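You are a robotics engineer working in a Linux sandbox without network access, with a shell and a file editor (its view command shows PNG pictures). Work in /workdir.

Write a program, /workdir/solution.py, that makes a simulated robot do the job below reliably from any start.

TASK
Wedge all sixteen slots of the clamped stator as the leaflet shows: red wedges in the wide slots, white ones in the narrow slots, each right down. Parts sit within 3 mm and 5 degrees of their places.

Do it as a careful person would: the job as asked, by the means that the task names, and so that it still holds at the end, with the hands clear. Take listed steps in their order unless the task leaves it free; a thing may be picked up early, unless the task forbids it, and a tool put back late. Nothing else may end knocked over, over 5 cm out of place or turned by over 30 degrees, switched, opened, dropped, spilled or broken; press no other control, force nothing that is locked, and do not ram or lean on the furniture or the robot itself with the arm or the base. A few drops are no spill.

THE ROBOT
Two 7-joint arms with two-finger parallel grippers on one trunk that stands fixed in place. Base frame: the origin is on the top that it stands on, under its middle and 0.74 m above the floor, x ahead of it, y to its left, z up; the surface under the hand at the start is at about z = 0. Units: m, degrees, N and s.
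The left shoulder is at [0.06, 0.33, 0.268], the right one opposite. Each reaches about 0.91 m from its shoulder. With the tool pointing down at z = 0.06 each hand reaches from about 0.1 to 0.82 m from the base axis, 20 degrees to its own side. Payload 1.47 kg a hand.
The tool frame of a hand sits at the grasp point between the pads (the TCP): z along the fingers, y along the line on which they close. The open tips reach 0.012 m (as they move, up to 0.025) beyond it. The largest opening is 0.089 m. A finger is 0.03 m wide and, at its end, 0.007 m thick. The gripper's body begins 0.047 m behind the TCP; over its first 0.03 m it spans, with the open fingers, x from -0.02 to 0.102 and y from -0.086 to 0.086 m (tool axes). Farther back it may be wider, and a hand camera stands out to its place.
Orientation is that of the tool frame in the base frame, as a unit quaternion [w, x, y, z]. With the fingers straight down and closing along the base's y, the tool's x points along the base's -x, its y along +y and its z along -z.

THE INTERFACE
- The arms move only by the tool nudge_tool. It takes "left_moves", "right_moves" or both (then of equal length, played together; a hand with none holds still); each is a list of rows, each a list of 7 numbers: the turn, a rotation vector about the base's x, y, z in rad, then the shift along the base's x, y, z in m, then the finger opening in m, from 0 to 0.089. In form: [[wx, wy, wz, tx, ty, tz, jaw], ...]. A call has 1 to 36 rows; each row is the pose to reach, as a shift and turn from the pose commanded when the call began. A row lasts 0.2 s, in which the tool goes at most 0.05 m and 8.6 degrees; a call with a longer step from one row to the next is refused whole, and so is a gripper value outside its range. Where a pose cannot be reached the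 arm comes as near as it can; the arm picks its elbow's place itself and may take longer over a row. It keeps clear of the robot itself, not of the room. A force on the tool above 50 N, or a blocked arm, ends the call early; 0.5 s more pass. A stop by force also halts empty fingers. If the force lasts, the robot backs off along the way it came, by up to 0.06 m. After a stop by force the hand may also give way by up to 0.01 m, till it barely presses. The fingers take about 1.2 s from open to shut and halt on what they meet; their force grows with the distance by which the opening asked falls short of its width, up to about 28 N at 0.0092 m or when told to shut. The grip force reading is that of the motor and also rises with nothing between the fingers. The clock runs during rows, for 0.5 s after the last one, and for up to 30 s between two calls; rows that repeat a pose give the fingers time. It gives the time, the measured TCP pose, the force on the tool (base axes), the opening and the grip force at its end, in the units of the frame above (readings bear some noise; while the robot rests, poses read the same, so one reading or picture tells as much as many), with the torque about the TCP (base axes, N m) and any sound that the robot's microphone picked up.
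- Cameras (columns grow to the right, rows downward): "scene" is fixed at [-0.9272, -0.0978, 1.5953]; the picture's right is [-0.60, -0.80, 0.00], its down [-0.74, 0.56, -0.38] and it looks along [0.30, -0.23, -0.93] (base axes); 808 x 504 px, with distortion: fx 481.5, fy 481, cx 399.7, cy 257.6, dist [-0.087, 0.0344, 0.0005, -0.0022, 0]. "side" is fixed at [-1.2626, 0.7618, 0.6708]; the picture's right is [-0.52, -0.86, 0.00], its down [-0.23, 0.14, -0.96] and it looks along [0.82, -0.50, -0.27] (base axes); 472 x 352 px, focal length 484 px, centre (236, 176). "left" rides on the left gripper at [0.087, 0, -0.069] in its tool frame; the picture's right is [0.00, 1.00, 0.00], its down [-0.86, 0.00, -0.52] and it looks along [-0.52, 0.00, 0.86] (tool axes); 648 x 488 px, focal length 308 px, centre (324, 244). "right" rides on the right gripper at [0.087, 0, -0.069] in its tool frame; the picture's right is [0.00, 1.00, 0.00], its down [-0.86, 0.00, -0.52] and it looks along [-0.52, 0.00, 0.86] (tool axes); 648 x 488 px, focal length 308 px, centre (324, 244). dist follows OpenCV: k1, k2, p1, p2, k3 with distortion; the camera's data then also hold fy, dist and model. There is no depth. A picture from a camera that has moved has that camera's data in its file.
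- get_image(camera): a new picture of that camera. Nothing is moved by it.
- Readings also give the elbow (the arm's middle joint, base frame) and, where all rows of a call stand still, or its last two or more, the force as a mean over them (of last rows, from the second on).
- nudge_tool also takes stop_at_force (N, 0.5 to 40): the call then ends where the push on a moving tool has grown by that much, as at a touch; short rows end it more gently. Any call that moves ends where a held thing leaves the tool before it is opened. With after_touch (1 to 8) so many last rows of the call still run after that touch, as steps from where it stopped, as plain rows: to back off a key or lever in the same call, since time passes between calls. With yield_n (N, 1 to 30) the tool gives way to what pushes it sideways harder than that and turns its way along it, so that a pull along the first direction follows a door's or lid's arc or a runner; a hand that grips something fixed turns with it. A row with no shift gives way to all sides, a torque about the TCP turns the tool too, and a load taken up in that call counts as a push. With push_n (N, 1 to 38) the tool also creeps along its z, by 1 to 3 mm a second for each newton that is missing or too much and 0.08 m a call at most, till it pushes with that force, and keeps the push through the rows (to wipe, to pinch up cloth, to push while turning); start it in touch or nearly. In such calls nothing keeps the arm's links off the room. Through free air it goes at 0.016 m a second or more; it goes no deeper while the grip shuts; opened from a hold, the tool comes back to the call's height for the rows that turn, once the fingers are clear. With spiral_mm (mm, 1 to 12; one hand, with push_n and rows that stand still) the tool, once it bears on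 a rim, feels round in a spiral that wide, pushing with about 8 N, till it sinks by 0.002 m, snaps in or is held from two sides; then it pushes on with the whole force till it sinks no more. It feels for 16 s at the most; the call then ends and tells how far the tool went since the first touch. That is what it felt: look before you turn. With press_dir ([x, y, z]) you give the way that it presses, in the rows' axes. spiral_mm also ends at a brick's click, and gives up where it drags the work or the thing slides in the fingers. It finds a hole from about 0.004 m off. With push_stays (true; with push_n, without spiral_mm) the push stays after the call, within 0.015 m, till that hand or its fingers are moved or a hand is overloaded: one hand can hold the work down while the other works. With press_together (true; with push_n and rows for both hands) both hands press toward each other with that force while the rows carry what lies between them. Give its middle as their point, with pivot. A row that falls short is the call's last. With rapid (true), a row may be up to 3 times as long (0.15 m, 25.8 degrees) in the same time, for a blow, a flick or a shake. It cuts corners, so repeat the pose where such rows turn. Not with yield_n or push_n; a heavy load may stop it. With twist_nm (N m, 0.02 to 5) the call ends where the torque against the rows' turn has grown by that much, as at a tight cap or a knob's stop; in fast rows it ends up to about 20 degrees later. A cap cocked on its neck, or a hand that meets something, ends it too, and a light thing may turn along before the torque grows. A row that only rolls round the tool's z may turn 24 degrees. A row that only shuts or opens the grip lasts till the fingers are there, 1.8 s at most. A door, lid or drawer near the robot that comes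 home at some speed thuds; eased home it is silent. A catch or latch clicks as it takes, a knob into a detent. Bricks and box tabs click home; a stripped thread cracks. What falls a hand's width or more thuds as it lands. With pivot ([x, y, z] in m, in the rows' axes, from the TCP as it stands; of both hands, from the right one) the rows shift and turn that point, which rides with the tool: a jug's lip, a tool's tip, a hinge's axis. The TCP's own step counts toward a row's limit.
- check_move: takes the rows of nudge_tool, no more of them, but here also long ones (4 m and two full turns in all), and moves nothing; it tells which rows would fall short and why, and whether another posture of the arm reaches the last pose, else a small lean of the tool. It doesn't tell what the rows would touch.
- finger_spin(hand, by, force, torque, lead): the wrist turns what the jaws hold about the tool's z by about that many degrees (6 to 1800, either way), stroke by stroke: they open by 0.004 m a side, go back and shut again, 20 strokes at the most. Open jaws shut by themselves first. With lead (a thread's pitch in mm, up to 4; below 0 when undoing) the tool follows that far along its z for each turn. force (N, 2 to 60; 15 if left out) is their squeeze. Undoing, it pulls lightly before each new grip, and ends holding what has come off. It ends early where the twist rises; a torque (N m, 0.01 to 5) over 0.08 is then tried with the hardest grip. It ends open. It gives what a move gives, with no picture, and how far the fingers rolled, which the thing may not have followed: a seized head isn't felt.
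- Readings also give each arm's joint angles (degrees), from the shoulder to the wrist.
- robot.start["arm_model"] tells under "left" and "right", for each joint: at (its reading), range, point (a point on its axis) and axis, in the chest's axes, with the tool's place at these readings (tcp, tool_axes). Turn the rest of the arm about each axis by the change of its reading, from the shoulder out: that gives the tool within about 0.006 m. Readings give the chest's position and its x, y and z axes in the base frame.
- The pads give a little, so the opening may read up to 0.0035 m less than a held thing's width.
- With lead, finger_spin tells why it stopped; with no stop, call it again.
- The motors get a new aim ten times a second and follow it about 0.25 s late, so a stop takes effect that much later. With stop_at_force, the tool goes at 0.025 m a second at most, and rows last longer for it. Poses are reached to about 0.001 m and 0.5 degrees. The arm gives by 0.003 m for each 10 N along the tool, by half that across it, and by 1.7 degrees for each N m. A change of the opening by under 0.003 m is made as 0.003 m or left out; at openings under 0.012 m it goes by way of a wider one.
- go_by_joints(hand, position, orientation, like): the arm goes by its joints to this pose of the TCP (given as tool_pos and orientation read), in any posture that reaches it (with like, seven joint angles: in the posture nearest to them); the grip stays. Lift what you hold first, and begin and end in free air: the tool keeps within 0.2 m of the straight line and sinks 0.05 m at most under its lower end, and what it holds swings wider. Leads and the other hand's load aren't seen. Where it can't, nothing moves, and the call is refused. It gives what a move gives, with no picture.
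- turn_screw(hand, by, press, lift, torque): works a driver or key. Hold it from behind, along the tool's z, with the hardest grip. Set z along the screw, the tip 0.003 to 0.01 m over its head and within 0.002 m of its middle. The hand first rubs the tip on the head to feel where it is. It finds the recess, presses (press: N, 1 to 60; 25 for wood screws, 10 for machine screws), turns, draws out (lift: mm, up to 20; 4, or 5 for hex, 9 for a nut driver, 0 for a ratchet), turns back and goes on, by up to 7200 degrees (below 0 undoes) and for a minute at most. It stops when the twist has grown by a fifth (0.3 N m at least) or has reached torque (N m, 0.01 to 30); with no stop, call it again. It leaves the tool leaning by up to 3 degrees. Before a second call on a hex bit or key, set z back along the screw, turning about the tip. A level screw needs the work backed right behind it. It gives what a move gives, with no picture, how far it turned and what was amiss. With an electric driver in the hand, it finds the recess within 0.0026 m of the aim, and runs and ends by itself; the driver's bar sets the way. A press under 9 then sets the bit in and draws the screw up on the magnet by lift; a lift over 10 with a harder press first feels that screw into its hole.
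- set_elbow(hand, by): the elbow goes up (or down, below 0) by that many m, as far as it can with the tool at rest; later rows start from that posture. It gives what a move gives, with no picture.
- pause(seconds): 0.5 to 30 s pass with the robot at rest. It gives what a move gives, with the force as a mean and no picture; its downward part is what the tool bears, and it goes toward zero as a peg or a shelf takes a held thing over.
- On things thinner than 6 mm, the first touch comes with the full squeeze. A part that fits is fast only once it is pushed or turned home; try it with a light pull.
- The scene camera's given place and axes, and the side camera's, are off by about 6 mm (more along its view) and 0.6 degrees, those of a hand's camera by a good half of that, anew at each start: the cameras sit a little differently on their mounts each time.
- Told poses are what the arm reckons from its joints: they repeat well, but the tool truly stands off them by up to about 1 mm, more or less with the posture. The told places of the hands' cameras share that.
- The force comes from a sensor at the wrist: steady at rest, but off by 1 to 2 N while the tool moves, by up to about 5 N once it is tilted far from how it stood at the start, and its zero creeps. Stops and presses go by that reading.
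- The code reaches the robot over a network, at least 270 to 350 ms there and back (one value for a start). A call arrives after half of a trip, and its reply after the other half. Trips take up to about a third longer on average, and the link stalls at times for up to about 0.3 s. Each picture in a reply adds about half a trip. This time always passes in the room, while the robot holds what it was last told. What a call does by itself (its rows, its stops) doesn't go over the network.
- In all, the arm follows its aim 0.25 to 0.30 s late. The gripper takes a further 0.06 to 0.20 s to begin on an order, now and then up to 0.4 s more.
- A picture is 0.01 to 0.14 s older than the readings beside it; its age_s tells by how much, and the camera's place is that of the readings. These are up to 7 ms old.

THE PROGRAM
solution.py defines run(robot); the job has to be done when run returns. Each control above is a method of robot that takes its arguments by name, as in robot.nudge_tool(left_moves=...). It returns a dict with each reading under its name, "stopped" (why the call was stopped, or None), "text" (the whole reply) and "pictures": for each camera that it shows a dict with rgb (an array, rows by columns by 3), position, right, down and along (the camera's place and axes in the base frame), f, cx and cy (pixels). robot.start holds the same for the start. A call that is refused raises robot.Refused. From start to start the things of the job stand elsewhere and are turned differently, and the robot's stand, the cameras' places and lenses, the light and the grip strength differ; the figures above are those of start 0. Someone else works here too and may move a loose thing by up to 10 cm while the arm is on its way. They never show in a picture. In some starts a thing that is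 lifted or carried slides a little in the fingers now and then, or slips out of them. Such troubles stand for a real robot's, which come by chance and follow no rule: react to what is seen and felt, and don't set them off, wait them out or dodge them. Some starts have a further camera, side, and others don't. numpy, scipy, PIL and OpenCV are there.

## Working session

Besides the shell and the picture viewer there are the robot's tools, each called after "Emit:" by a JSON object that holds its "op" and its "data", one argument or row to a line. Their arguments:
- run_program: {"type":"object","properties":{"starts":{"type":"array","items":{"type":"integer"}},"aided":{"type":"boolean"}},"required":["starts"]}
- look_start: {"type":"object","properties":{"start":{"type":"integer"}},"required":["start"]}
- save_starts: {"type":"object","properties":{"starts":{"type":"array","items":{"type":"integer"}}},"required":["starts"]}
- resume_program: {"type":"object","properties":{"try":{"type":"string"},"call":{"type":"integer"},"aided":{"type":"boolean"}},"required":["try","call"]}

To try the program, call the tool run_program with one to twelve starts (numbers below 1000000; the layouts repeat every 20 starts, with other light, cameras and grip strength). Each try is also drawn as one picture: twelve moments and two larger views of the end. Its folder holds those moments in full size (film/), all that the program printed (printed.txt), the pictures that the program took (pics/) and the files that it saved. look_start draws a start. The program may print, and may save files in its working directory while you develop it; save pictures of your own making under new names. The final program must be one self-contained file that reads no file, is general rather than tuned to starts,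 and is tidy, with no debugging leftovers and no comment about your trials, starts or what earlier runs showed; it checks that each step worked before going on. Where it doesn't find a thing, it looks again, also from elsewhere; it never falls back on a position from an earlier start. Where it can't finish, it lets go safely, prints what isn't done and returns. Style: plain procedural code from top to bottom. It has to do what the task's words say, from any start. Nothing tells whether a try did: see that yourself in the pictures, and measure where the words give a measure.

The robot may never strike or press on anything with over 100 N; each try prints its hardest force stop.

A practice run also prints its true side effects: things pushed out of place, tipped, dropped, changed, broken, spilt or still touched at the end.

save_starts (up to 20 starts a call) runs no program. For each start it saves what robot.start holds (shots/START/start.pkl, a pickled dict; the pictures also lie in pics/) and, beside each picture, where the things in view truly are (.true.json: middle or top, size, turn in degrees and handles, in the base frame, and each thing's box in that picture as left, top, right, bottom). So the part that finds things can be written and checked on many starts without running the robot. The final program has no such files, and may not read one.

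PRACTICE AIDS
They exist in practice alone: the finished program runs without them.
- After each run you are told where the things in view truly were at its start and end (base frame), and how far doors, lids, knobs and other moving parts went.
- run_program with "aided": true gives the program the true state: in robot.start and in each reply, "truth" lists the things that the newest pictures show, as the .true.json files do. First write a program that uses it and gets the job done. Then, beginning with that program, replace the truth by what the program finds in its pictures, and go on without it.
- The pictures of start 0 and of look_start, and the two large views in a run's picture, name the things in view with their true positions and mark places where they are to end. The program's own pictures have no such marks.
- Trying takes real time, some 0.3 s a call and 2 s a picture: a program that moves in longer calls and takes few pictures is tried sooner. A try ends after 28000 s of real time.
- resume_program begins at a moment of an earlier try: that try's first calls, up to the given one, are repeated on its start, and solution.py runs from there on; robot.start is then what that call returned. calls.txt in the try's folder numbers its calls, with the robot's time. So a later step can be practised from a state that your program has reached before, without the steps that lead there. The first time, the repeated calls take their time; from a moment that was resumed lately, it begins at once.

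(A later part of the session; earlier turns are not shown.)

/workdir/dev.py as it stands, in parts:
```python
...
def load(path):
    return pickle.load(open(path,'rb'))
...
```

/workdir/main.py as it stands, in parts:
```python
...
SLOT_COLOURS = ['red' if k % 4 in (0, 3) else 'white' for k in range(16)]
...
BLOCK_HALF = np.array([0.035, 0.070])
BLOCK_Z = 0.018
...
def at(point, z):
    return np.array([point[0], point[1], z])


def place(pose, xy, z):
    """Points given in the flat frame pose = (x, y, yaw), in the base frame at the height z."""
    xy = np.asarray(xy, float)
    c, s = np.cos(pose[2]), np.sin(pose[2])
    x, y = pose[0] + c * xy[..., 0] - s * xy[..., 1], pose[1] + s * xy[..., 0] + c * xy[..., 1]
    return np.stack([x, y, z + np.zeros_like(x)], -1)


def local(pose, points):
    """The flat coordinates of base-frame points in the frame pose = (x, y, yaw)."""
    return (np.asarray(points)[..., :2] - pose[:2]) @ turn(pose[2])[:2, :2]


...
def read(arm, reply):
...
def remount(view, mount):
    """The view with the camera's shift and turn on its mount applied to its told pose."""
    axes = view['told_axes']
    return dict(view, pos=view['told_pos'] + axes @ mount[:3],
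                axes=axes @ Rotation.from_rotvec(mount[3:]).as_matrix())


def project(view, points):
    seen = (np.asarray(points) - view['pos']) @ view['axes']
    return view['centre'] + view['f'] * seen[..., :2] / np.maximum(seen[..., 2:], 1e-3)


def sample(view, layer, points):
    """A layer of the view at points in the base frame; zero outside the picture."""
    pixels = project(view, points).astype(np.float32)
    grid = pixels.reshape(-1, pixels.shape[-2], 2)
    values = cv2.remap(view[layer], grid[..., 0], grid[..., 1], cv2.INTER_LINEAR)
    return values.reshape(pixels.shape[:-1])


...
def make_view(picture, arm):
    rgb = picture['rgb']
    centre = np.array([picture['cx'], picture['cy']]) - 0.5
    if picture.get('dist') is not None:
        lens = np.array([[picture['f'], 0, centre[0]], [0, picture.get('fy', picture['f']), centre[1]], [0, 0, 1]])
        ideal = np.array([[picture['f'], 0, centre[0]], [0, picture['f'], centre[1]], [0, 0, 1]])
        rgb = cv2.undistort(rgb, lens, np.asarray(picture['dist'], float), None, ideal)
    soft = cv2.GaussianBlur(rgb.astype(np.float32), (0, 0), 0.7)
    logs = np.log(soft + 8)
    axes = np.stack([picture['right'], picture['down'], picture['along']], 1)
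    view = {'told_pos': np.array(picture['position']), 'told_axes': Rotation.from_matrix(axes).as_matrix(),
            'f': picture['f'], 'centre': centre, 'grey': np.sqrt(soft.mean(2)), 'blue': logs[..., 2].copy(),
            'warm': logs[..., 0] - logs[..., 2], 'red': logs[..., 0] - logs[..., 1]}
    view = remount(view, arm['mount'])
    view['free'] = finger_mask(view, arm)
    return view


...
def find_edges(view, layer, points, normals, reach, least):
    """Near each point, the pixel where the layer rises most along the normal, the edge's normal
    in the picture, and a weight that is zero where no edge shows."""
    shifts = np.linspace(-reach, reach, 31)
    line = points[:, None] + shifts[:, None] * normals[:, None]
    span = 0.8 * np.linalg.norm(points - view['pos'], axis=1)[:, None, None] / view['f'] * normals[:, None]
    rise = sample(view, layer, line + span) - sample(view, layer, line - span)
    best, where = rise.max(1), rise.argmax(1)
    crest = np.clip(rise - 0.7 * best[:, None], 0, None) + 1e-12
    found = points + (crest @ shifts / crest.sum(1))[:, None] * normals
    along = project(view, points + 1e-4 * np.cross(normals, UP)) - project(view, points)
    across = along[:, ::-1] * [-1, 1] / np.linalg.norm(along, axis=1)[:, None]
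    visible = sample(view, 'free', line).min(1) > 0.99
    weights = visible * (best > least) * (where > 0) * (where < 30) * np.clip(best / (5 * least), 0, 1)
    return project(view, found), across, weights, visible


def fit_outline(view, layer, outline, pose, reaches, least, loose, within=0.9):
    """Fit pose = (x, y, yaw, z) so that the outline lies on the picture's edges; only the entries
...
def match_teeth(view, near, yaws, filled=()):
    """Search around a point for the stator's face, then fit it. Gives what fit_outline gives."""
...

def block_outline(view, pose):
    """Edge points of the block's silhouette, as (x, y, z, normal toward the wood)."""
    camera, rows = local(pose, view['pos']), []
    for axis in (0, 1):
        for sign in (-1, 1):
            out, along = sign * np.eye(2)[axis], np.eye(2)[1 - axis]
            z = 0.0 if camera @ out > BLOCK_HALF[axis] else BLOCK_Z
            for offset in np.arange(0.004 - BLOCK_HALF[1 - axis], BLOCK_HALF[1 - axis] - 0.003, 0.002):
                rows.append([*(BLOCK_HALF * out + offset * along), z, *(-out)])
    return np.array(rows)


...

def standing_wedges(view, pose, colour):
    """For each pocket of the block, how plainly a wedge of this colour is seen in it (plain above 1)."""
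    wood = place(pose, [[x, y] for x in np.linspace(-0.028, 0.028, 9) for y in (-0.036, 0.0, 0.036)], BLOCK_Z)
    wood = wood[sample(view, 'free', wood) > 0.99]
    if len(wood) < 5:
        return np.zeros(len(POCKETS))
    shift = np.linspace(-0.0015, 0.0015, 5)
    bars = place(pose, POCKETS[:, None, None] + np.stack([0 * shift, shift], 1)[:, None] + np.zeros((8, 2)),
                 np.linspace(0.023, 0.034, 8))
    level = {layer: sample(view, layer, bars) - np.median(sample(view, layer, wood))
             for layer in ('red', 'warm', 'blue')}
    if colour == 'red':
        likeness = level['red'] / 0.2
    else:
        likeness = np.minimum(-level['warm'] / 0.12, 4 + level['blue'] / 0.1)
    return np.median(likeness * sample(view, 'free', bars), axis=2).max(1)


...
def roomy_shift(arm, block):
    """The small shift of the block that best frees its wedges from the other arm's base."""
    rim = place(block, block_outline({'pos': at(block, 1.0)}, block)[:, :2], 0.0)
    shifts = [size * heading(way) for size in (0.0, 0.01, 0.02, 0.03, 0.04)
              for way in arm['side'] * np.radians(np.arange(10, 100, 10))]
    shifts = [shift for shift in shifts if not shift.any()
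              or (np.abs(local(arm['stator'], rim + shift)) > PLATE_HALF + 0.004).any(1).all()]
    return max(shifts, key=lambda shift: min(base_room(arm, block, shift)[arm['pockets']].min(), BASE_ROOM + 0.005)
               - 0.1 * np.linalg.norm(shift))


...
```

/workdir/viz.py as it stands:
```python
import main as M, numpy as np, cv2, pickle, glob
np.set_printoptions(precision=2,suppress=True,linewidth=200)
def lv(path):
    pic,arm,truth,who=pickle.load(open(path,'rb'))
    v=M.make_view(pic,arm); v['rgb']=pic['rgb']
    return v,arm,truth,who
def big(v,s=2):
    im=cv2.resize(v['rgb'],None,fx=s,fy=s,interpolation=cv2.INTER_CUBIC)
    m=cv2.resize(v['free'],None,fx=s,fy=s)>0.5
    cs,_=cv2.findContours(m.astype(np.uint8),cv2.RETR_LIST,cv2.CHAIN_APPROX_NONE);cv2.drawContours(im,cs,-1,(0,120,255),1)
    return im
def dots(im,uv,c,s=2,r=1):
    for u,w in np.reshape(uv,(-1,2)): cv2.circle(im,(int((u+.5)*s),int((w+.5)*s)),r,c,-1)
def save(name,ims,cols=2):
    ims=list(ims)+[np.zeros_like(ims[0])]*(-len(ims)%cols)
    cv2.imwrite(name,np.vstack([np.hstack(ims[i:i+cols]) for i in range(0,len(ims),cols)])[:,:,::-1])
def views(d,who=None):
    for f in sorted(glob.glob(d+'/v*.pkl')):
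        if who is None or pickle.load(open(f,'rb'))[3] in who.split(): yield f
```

View /workdir/view/a.png

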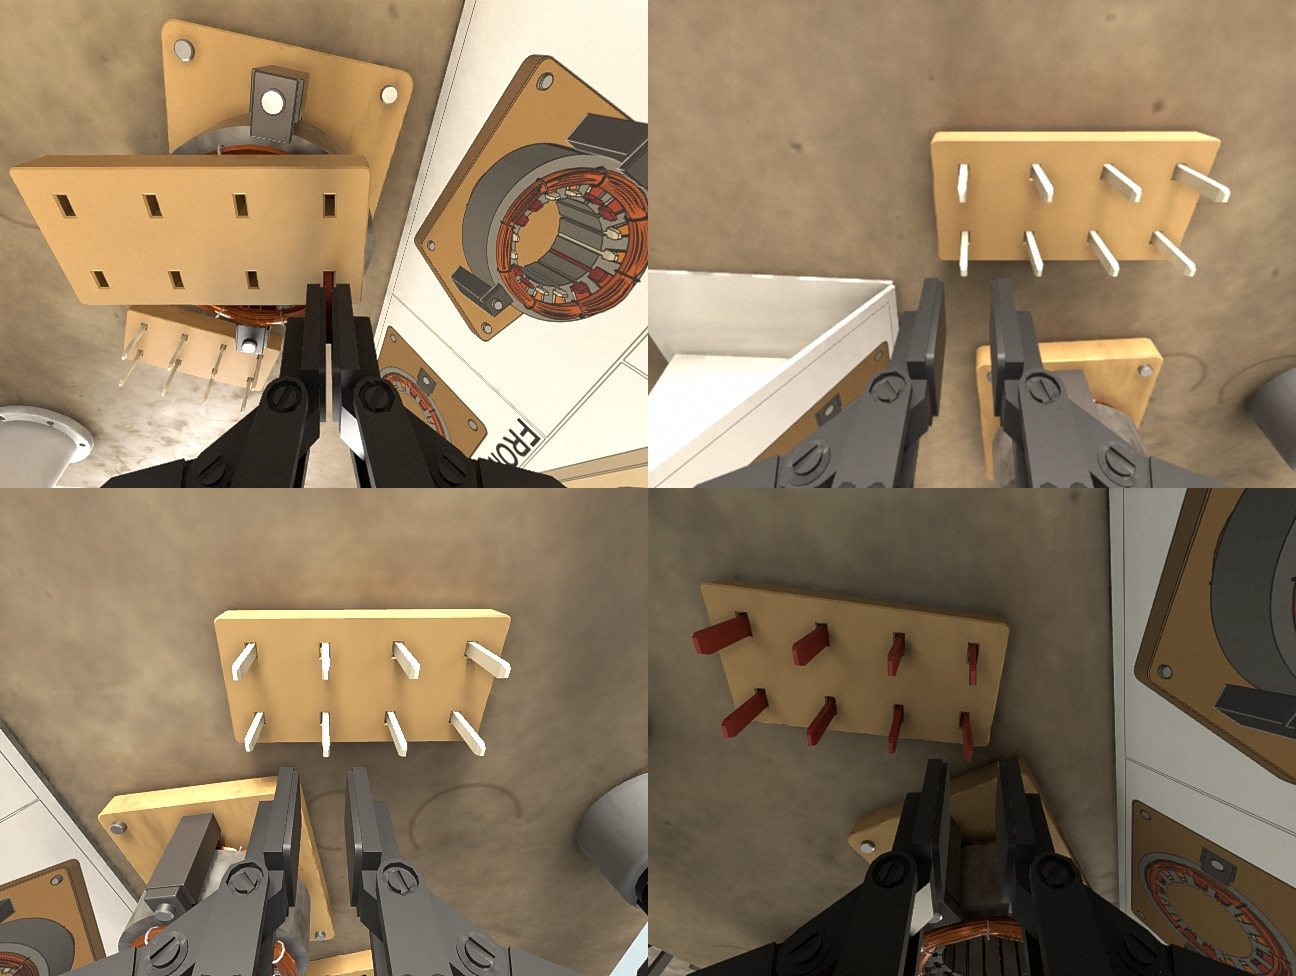

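```bash
cd /workdir && python3 - <<'E'
s=open('/workdir/main.py').read()
def cut(s,a,b,new):
    i=s.index(a); j=s.index(b,i) if b else len(s)
    return s[:i]+new+s[j:]
s=s.replace("    return values.reshape(pixels.shape[:-1])\n","    return values.reshape(pixels.shape[:-1] + view[layer].shape[2:])\n")
s=s.replace("'grey': np.sqrt(soft.mean(2)), 'blue': logs[..., 2].copy(),","'grey': np.sqrt(soft.mean(2)), 'colour': logs, 'blue': logs[..., 2].copy(),")
s=s.replace("""    best, where = rise.max(1), rise.argmax(1)
""","""    rise = np.linalg.norm(rise, axis=2) if rise.ndim == 3 else rise
    best, where = rise.max(1), rise.argmax(1)
""")
s=cut(s,'def block_outline(','def standing_wedges(','''def block_outline(camera):
    """Points on the edges of the block that show from this place in its frame, as (x, y, z, normal)."""
    rows = []
    for axis in (0, 1):
        for sign in (-1, 1):
            out, along = sign * np.eye(2)[axis], np.eye(2)[1 - axis]
            for z in (BLOCK_Z, 0.0) if camera @ out > BLOCK_HALF[axis] + 0.02 else (BLOCK_Z,):
                for offset in np.arange(0.004 - BLOCK_HALF[1 - axis], BLOCK_HALF[1 - axis] - 0.003, 0.002):
                    rows.append([*(BLOCK_HALF * out + offset * along), z, *out])
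    return np.array(rows)


def fit_block(view, guess):
    """The block's pose (x, y, yaw) near a guess, or None if its outline is not there."""
    outline = block_outline(local(guess, view['pos']))
    steps = np.arange(-0.012, 0.0121, 0.001)
    shifts = np.stack([*np.meshgrid(steps, steps), np.zeros((25, 25))], -1).reshape(-1, 1, 3)
    best, start = -1.0, None
    for yaw in guess[2] + np.radians(np.arange(-9, 9.1, 1.5)):
        points = place([*guess[:2], yaw], outline[:, :2], outline[:, 2]) + shifts
        normals = place([0, 0, yaw], 0.0008 * outline[:, 3:5], 0.0)
        rise = sample(view, 'colour', points + normals) - sample(view, 'colour', points - normals)
        score = (np.tanh(np.linalg.norm(rise, axis=2) / 0.2) * sample(view, 'free', points)).sum(1)
        if score.max() > best:
            best, start = score.max(), [*(guess[:2] + shifts[score.argmax(), 0, :2]), yaw, 0.0]
    pose, share, _ = fit_outline(view, 'colour', outline, start, (0.002, 0.0015), 0.05, [0, 1, 2], 1.5)
    return pose[:3] if share > 0.6 else None


''')
s=s.replace("block_outline({'pos': at(block, 1.0)}, block)","block_outline(np.zeros(2))")
open('/workdir/main.py','w').write(s)
E
cat > t13.py <<'E'
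from viz import *
import sys,time
f0=M.fit_outline
last={}
def fo(*a,**k):
    r=f0(*a,**k); last['s']=r[1]; return r
M.fit_outline=fo
rng=np.random.default_rng(0)
for d in sys.argv[1:]:
    out=[]
    for f in views(d,'take_wedge'):
        v,arm,truth,who=lv(f)
        if arm['width']>0.03 or arm['block'] is None or arm['pos'][2]>0.11: continue
        W=np.array([t['centre'][:2] for t in truth if t['name'].endswith('wedge') and t['tilt']<2 and t['centre'][2]<0.03])
        if not len(W): continue
        st=arm['stator'][:2]; off=st-(np.round((st-[.225,.01])/.05)*.05+[.225,.01])
        b=M.fit_block(v,arm['block']+rng.uniform(-1,1,3)*[.004,.004,.05])
        if b is None: out.append(f"{f[-8:-4]}:None{last['s']:.2f}"); continue
        P=M.place(b,M.POCKETS,0)[:,:2]-off
        D=W[:,None]-P; D=D[np.arange(len(W)),np.linalg.norm(D,axis=2).argmin(1)]; D=D[np.linalg.norm(D,axis=1)<.02]
        if not len(D): continue
        e=np.append(D.mean(0),0)@arm['rot']*1000
        out.append(f"{e[0]:.1f},{e[1]:.1f}/{last['s']*100:.0f}")
    print(d[5:],' '.join(out))
E
time python3 t13.py runs/010_start* runs/013_start*
```

```text
010_start1 -0.1,0.2/88 -0.2,-1.0/95 -0.3,-0.1/87 -0.5,-0.6/88 -0.1,-0.1/91 -0.1,0.4/89 0.0,0.2/99 -0.5,1.2/93 -0.1,-0.1/94 -0.1,0.2/79 0.1,-0.1/95 0.0,0.0/96 -0.1,0.1/98 0.6,0.5/100 -0.4,0.7/98 -0.4,1.9/97
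010_start11 -0.3,-0.0/90 -0.3,-0.6/93 -0.1,0.1/93 -0.4,0.2/76 0.1,0.3/95 -0.1,0.4/97 -0.5,-0.3/96 0.4,-0.4/95 0.1,-0.1/73 0.5,-0.0/96 0.1,-0.1/71 0.6,0.2/99 0.2,0.1/72 0.6,-0.2/99 0.5,0.1/74
010_start4 0.1,0.1/94 -0.2,-0.5/96 0.0,0.6/89 0.0,0.1/95 -0.1,-0.3/86 -0.2,0.6/92 -0.2,0.0/94 0.4,-0.1/87 -0.1,0.3/97 0.4,-0.4/88 -0.3,0.7/98 0.7,0.1/98
013_start10 -0.0,-0.2/92 0.6,-0.4/92 -0.0,-0.3/91 0.3,0.3/98 -0.4,0.1/91 -0.1,-0.6/96 -0.6,-0.2/98
013_start2 -0.1,0.1/84 -0.8,-0.6/80 -0.1,-0.2/87 -0.6,-1.0/87 -0.3,-1.1/92 -0.3,-0.6/99 -0.4,-0.9/98 -0.1,0.0/100 -0.5,-0.3/92 -0.1,-0.2/95 0.2,-0.5/97
013_start24 -0.4,-0.3/90 -0.5,-0.3/91 0.3,0.1/96 0.3,-0.1/94 0.6,-0.1/94 0.3,-0.5/91 0.5,-0.0/89 0.4,-0.2/98 -0.2,0.1/72 -0.2,0.1/74 -0.3,-0.3/74 0.4,-0.2/74 0.9,0.2/96 -0.1,0.3/98 0.1,0.8/99
013_start31 -0.4,-0.4/92
013_start34 0.1,-0.1/93 0.2,-0.2/68 0.0,0.0/67
013_start5 -0.2,-0.1/92 -0.4,0.5/84 -0.5,-0.9/80 -0.1,0.7/85 -0.1,0.5/88 -0.5,-0.9/92 -0.2,-0.7/80 -0.4,-0.7/97 -0.3,0.3/94 -0.1,-0.2/95 -0.2,0.2/93 0.4,-0.4/97 0.4,-0.4/93 0.3,-0.6/100 -0.4,-0.4/95 0.3,-0.8/100
013_start7 -0.4,0.4/88 -0.5,-0.1/91 0.1,0.6/88 0.0,0.7/93 -0.2,0.9/84 0.2,1.0/95 -0.0,0.3/85 -0.1,0.6/75 -0.3,0.8/71 0.2,1.0/94
013_start9 -0.3,-0.1/91 -0.2,-0.4/90 -0.2,-0.1/89 -0.0,-0.1/92 -0.1,0.3/89 0.1,-0.0/94 -0.3,0.1/96 -0.0,0.7/88 -0.9,-0.9/68 -0.6,-0.6/80 -0.4,-1.2/73 -0.2,-1.6/90 -0.0,-0.8/74 0.2,-2.2/93
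real	1m15.820s
user	0m43.732s
sys	0m13.189s
```

```bash
cd /workdir && for d in runs/013_start9 runs/013_start7 runs/013_start2; do echo $d; grep -A2 "image left calibrate" $d/log.txt | grep -E "fit|calibrated" | tr -s ' ' | cut -c1-110; done; python3 - <<'E'
from viz import *
fs=['runs/013_start34/v0029.pkl','runs/013_start34/v0123.pkl','runs/013_start34/v0147.pkl','runs/013_start7/v0127.pkl','runs/013_start24/v0054.pkl','runs/013_start24/v0139.pkl','runs/013_start24/v0176.pkl','runs/013_start9/v0139.pkl','runs/013_start2/v0140.pkl','runs/013_start5/v0075.pkl','runs/013_start5/v0161.pkl','runs/013_start10/v0113.pkl','runs/010_start11/v0220.pkl','runs/010_start4/v0214.pkl']
ims=[]
for f in fs:
    v,arm,truth,_=lv(f)
    im=cv2.resize(v['rgb'][215:365,294:354],None,fx=4,fy=4,interpolation=cv2.INTER_CUBIC)
    P=[arm['pos']+arm['rot']@[x,0.004,z] for x,z in ((0.003,arm['hang']),(0.015,.0245),(0.002,arm['hang']-.052))]
    dots(im,M.project(v,np.array(P))-[294,215],(0,255,0),4,2)
    ims.append(im)
save('view/a.png',ims,7)
E
```

```text
runs/013_start9
 fit grey [327.1555 -41.0755 0.38 67.8124] 1.0
 fit grey [327.1555 -41.0755 0.3801 67.8125] 1.0
 fit grey [327.7179 -40.8782 0.3709 68.9776] 0.9
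 fit grey [326.2514 -38.8994 0.3455 68.4922] 0.98
 fit grey [326.0705 -38.834 0.4595 67.9133] 0.98
 fit grey [323.3954 -39.5474 0.3346 68.7547] 0.89
 fit grey [324.9427 -38.6676 0.3574 68.6671] 0.91
 calibrated [325.3798 -41.0125 0.8287 69.5536] [-1.3004 -1.5471 -1.8836 0.0492 0.4376 -0.3834]
runs/013_start7
 fit grey [327.426 10.8536 0.3299 70.4398] 1.0
 fit grey [327.426 10.8535 0.33 70.4399] 1.0
 fit grey [327.1438 10.4407 0.2781 71.1419] 0.84
 fit grey [327.6664 11.4609 0.3497 71.2869] 0.96
 fit grey [326.8026 11.626 0.3417 70.725 ] 0.99
 fit grey [326.6258 11.8354 0.4233 71.2932] 0.82
 fit grey [327.1476 11.6454 0.3752 71.2888] 0.85
 calibrated [326.5994 11.0581 -0.0823 70.3612] [ 0.6653 -0.5646 0.0215 0.0965 -0.0938 0.4167]
runs/013_start2
 fit grey [274.8733 -42.2785 -0.2634 69.9739] 1.0
 fit grey [274.537 -42.161 -0.2248 70.7538] 0.97
 fit grey [276.1831 -40.8619 -0.231 70.3029] 1.0
 fit grey [276.4234 -39.7792 -0.2644 69.4926] 0.99
 fit grey [275.4371 -39.041 -0.2293 70.2487] 0.98
 fit grey [276.0868 -40.2793 -0.2149 70.1958] 0.96
```

View /workdir/view/a.png

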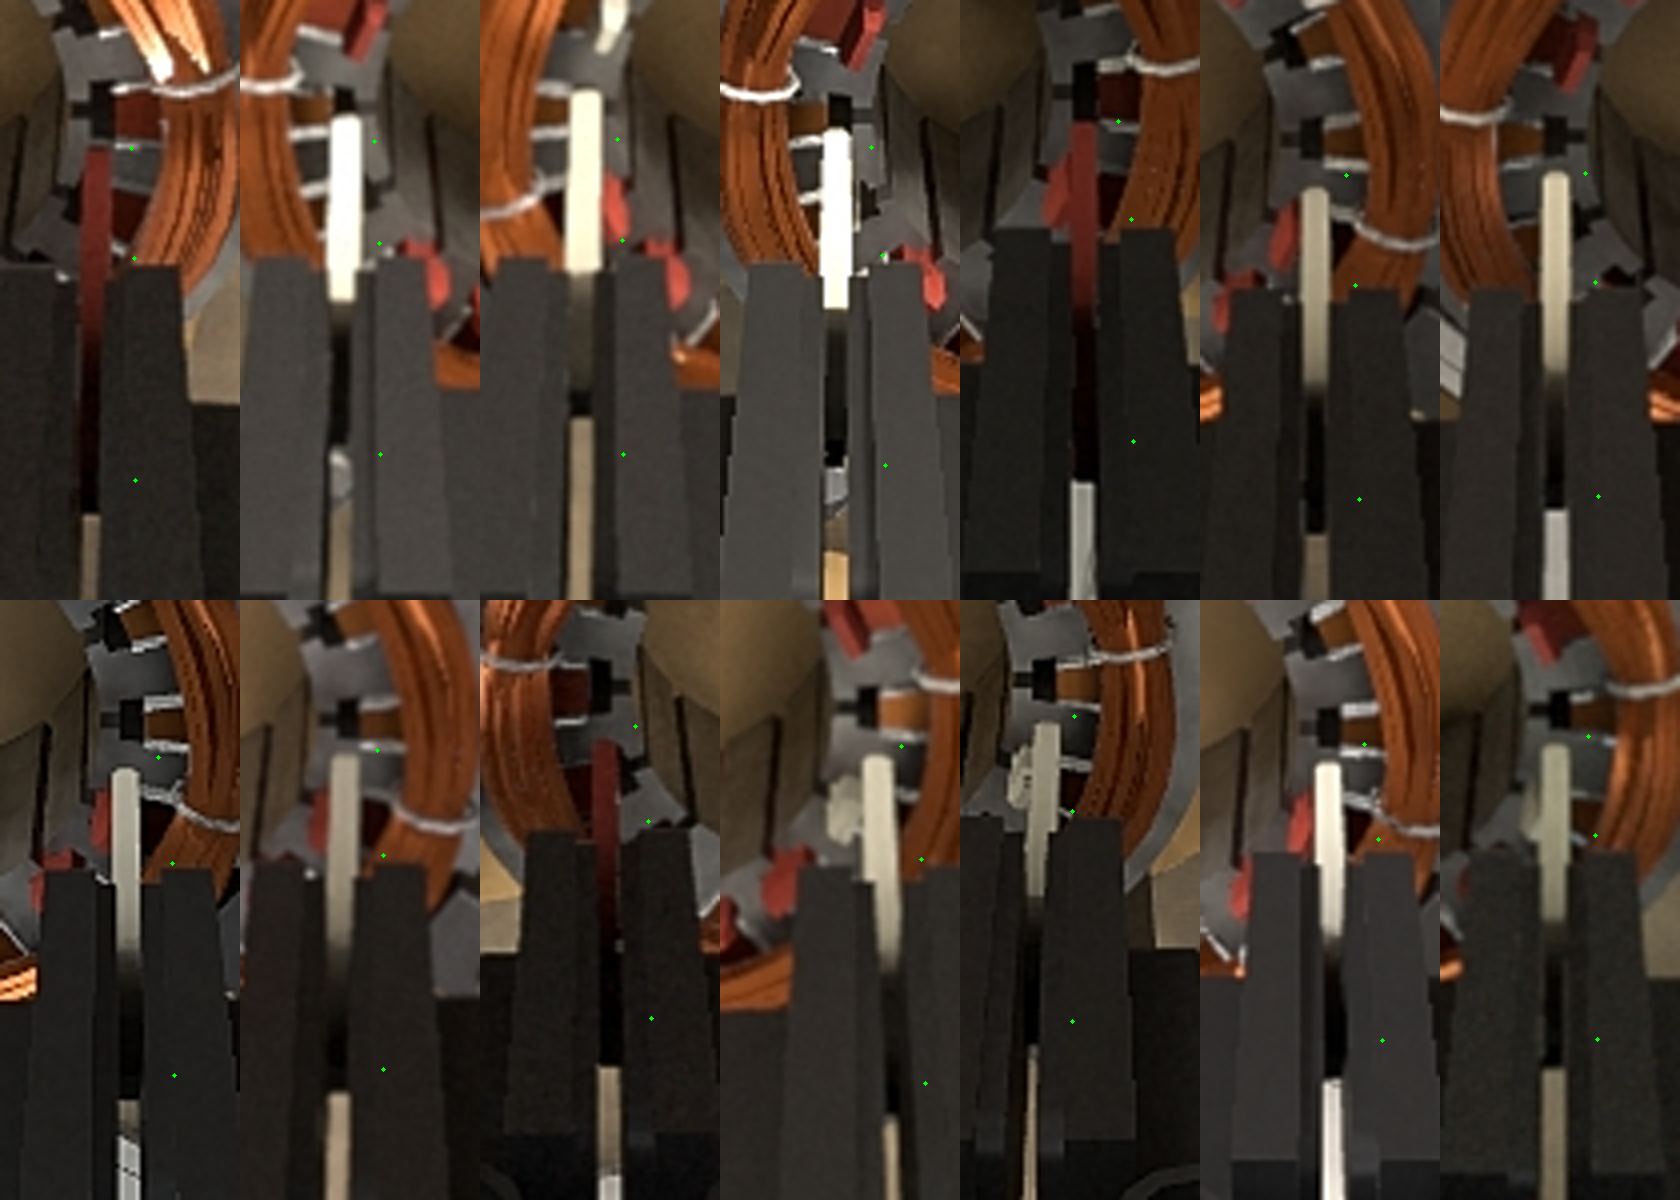

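```bash
cd /workdir && cat > t14.py <<'E'
from viz import *
import sys,os
from scipy.optimize import least_squares
from scipy.spatial.transform import Rotation
def sightings(d,name):
    fn=f'{d}/sight_{name}.pkl'
    if os.path.exists(fn): return pickle.load(open(fn,'rb'))
    S=[]
    filled=set() if name=='right' else {k for k in range(16) if M.SLOT_COLOURS[k]=='red'}
    st=None
    for f in views(d,'take_wedge'):
        a=pickle.load(open(f,'rb'))[1]
        if a['name']==name: st=a['stator'];break
    if st is None: return None
    for f in views(d,'calibrate'):
        v,arm,_,_=lv(f)
        if arm['name']!=name: continue
        p,sh,e=M.match_teeth(v,M.at(st,0),[st[2]],filled)
        if sh>.55: S.append(({k:v[k] for k in ('told_pos','told_axes','f','centre')},p,e))
    pickle.dump(S,open(fn,'wb'));return S
def adjust(S,so,sr,sm,smr,sz):
    def misses(values):
        stator, mount, jitter = values[:4], values[4:10], values[11:].reshape(-1, 6)
        parts=[(jitter/np.repeat([so,sr],3)).ravel(),mount/np.repeat([sm,smr],3),[(stator[3]-M.FACE_Z)/sz]]
        for (view,_,(outline,pixels,across)),j in zip(S,jitter):
            points=M.place(stator,outline[:,:2]+values[10]*outline[:,3:5],stator[3])
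            parts.append(((M.project(M.remount(view,mount+j),points)-pixels)*across).sum(1))
        return np.concatenate(parts)
    return least_squares(misses,[*S[0][1],*np.zeros(7+6*len(S))],x_scale='jac').x
for d in sorted(glob.glob('runs/01[03]_*')):
    for name in ('right','left'):
        S=sightings(d,name)
        if not S or len(S)<5: continue
        out=f'{d[5:]:12s}{name[0]}'
        for P in ((5e-5,1e-6,.001,.002,1e-4),(2.5e-4,.002,.0035,.006,4e-4)):
            x=adjust(S,*P); st=x[:4]; off=st[:2]-(np.round((st[:2]-[.225,.01])/.05)*.05+[.225,.01])
            out+=f' | {np.append(off*1e3,[st[2]*57.3,st[3]*1e3-70]).round(1)} {(x[4:10]*[1e3,1e3,1e3,57.3,57.3,57.3]).round(1)}'
        print(out)
E
time python3 t14.py
```

```text
010_start1  r | [ 0.3  0.7  0.3 -0.3] [ 1.8  0.1  0.5  0.1 -0.2 -0. ] | [ 0.2  0.7  0.3 -0.2] [ 1.7  0.4  0.3  0.2 -0.2 -0. ]
010_start1  l | [-0.2 -0.3 -0.   0. ] [-1.2  1.3 -3.9 -0.   0.1 -0. ] | [-0.2 -0.3 -0.1 -0. ] [-0.8  1.4 -3.9  0.   0.  -0. ]
010_start11 r | [-0.1  0.3  0.  -0.2] [ 2.   0.9 -4.  -0.  -0.3  0. ] | [-0.1  0.3  0.1 -0.2] [ 2.   0.8 -4.1 -0.1 -0.3 -0.1]
010_start11 l | [ 0.1 -0.5 -0.2  0. ] [-1.1 -0.1 -8.9  0.   0.1  0. ] | [ 0.1 -0.6 -0.2 -0. ] [-1.1 -0.1 -8.8  0.1  0.1  0.1]
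010_start4  r | [ 0.3  0.3  0.1 -0.4] [ 3.3  2.2 -1.2 -0.1 -0.1 -0.3] | [ 0.3  0.2 -0.  -0.2] [ 3.4  2.8 -1.5  0.1 -0.1 -0.2]
010_start4  l | [-0.7  1.  -0.4  0.1] [ 1.5 -0.  -4.8 -0.2 -0.3  0.2] | [-0.6  0.9 -0.2 -0. ] [ 0.8 -0.  -4.8 -0.2 -0.1  0.1]
013_start10 r | [ 0.   1.9 -0.7 -0.2] [ 2.   0.6  0.2 -0.1  0.2  0.5] | [ 0.1  0.4 -0.5 -0.1] [ 1.   0.7  0.1 -0.1  0.1  0.2]
013_start10 l | [-0.1  0.6 -0.2  0. ] [ 4.3  4.9 -0.6 -0.1 -0.   0. ] | [-0.1  0.6 -0.2 -0. ] [ 4.3  5.6 -0.6  0.1 -0.  -0. ]
013_start2  r | [ 0.3  0.  -0.2 -0.3] [-2.6 -1.9  5.3  0.3 -0.2  0.1] | [ 0.2  0.  -0.  -0.2] [-2.4 -1.7  5.2  0.4 -0.3 -0.1]
013_start2  l | [-0.6 -0.4 -0.1 -0.1] [ 1.4 -0.   0.5  0.2  0.1 -0.2] | [-0.7 -0.4 -0.2 -0.1] [ 1.9  0.   0.5  0.2 -0.  -0.1]
013_start24 r | [ 0.5  0.4 -0.2 -0.2] [-0.7  3.6  3.4  0.1  0.1 -0.3] | [ 0.5  0.3 -0.3 -0.1] [-0.4  3.8  3.3  0.2  0.  -0.1]
013_start24 l | [-0.4 -0.  -0.2  0.1] [ 0.4 -2.6 -1.3  0.2  0.1  0.2] | [-0.5 -0.1 -0.1  0. ] [ 0.5 -2.4 -1.2  0.3  0.   0.1]
013_start31 r | [-0.3 -0.5 -0.2 -0.3] [-1.2 -1.3 -1.6 -0.1 -0.1  0.2] | [-0.2 -0.4 -0.1 -0.2] [-1.6 -1.3 -1.8 -0.1  0.   0.1]
013_start34 r | [ 0.2  0.2  0.  -0.2] [ 2.7 -0.1  4.  -0.  -0.   0.1] | [ 0.2  0.2  0.1 -0.1] [2.6 0.4 3.8 0.1 0.  0. ]
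013_start34 l | [-0.5  0.4 -0.2  0. ] [ 2.   0.5 -0.4  0.2 -0.1  0. ] | [-0.4  0.3 -0.1 -0. ] [ 1.9  0.6 -0.4  0.2 -0.  -0.1]
013_start5  r | [ 0.1 -0.1  0.1 -0.5] [-1.3  2.5 -7.4  0.1  0.2  0.2] | [ 0.1 -0.   0.2 -0.3] [-1.2  2.6 -7.7  0.1  0.2  0.1]
013_start5  l | [-0.9  0.4  0.2  0.3] [-3.7  0.5  7.3  0.2 -0.3 -0.1] | [-0.9  0.4  0.1  0.2] [-3.8  0.9  7.5  0.4 -0.2 -0. ]
013_start7  r | [-0.7  0.3  0.  -0.4] [-1.3 -0.2  0.6 -0.2  0.1 -0.1] | [-0.7  0.2 -0.1 -0.2] [-1.3  0.3  0.3 -0.1  0.1  0. ]
013_start7  l | [ 1.6  1.1 -0.1  0.4] [ 0.7 -0.6  0.   0.1 -0.1  0.4] | [1.6 1.1 0.1 0.2] [ 0.4 -0.2  0.3  0.2  0.   0.2]
013_start9  r | [ 0.   0.2 -0.2 -0.3] [-0.6  3.1  1.6  0.2 -0.   0.2] | [-0.   0.3 -0.  -0.2] [-1.   3.1  1.4  0.2  0.1  0.1]
013_start9  l | [ 0.4 -1.   0.8 -0.4] [-1.3 -1.5 -1.9  0.   0.4 -0.4] | [ 0.3 -0.9  0.5 -0.2] [-0.9 -1.1 -2.3  0.1  0.3 -0. ]
real	0m16.700s
user	0m19.757s
sys	0m0.562s
```

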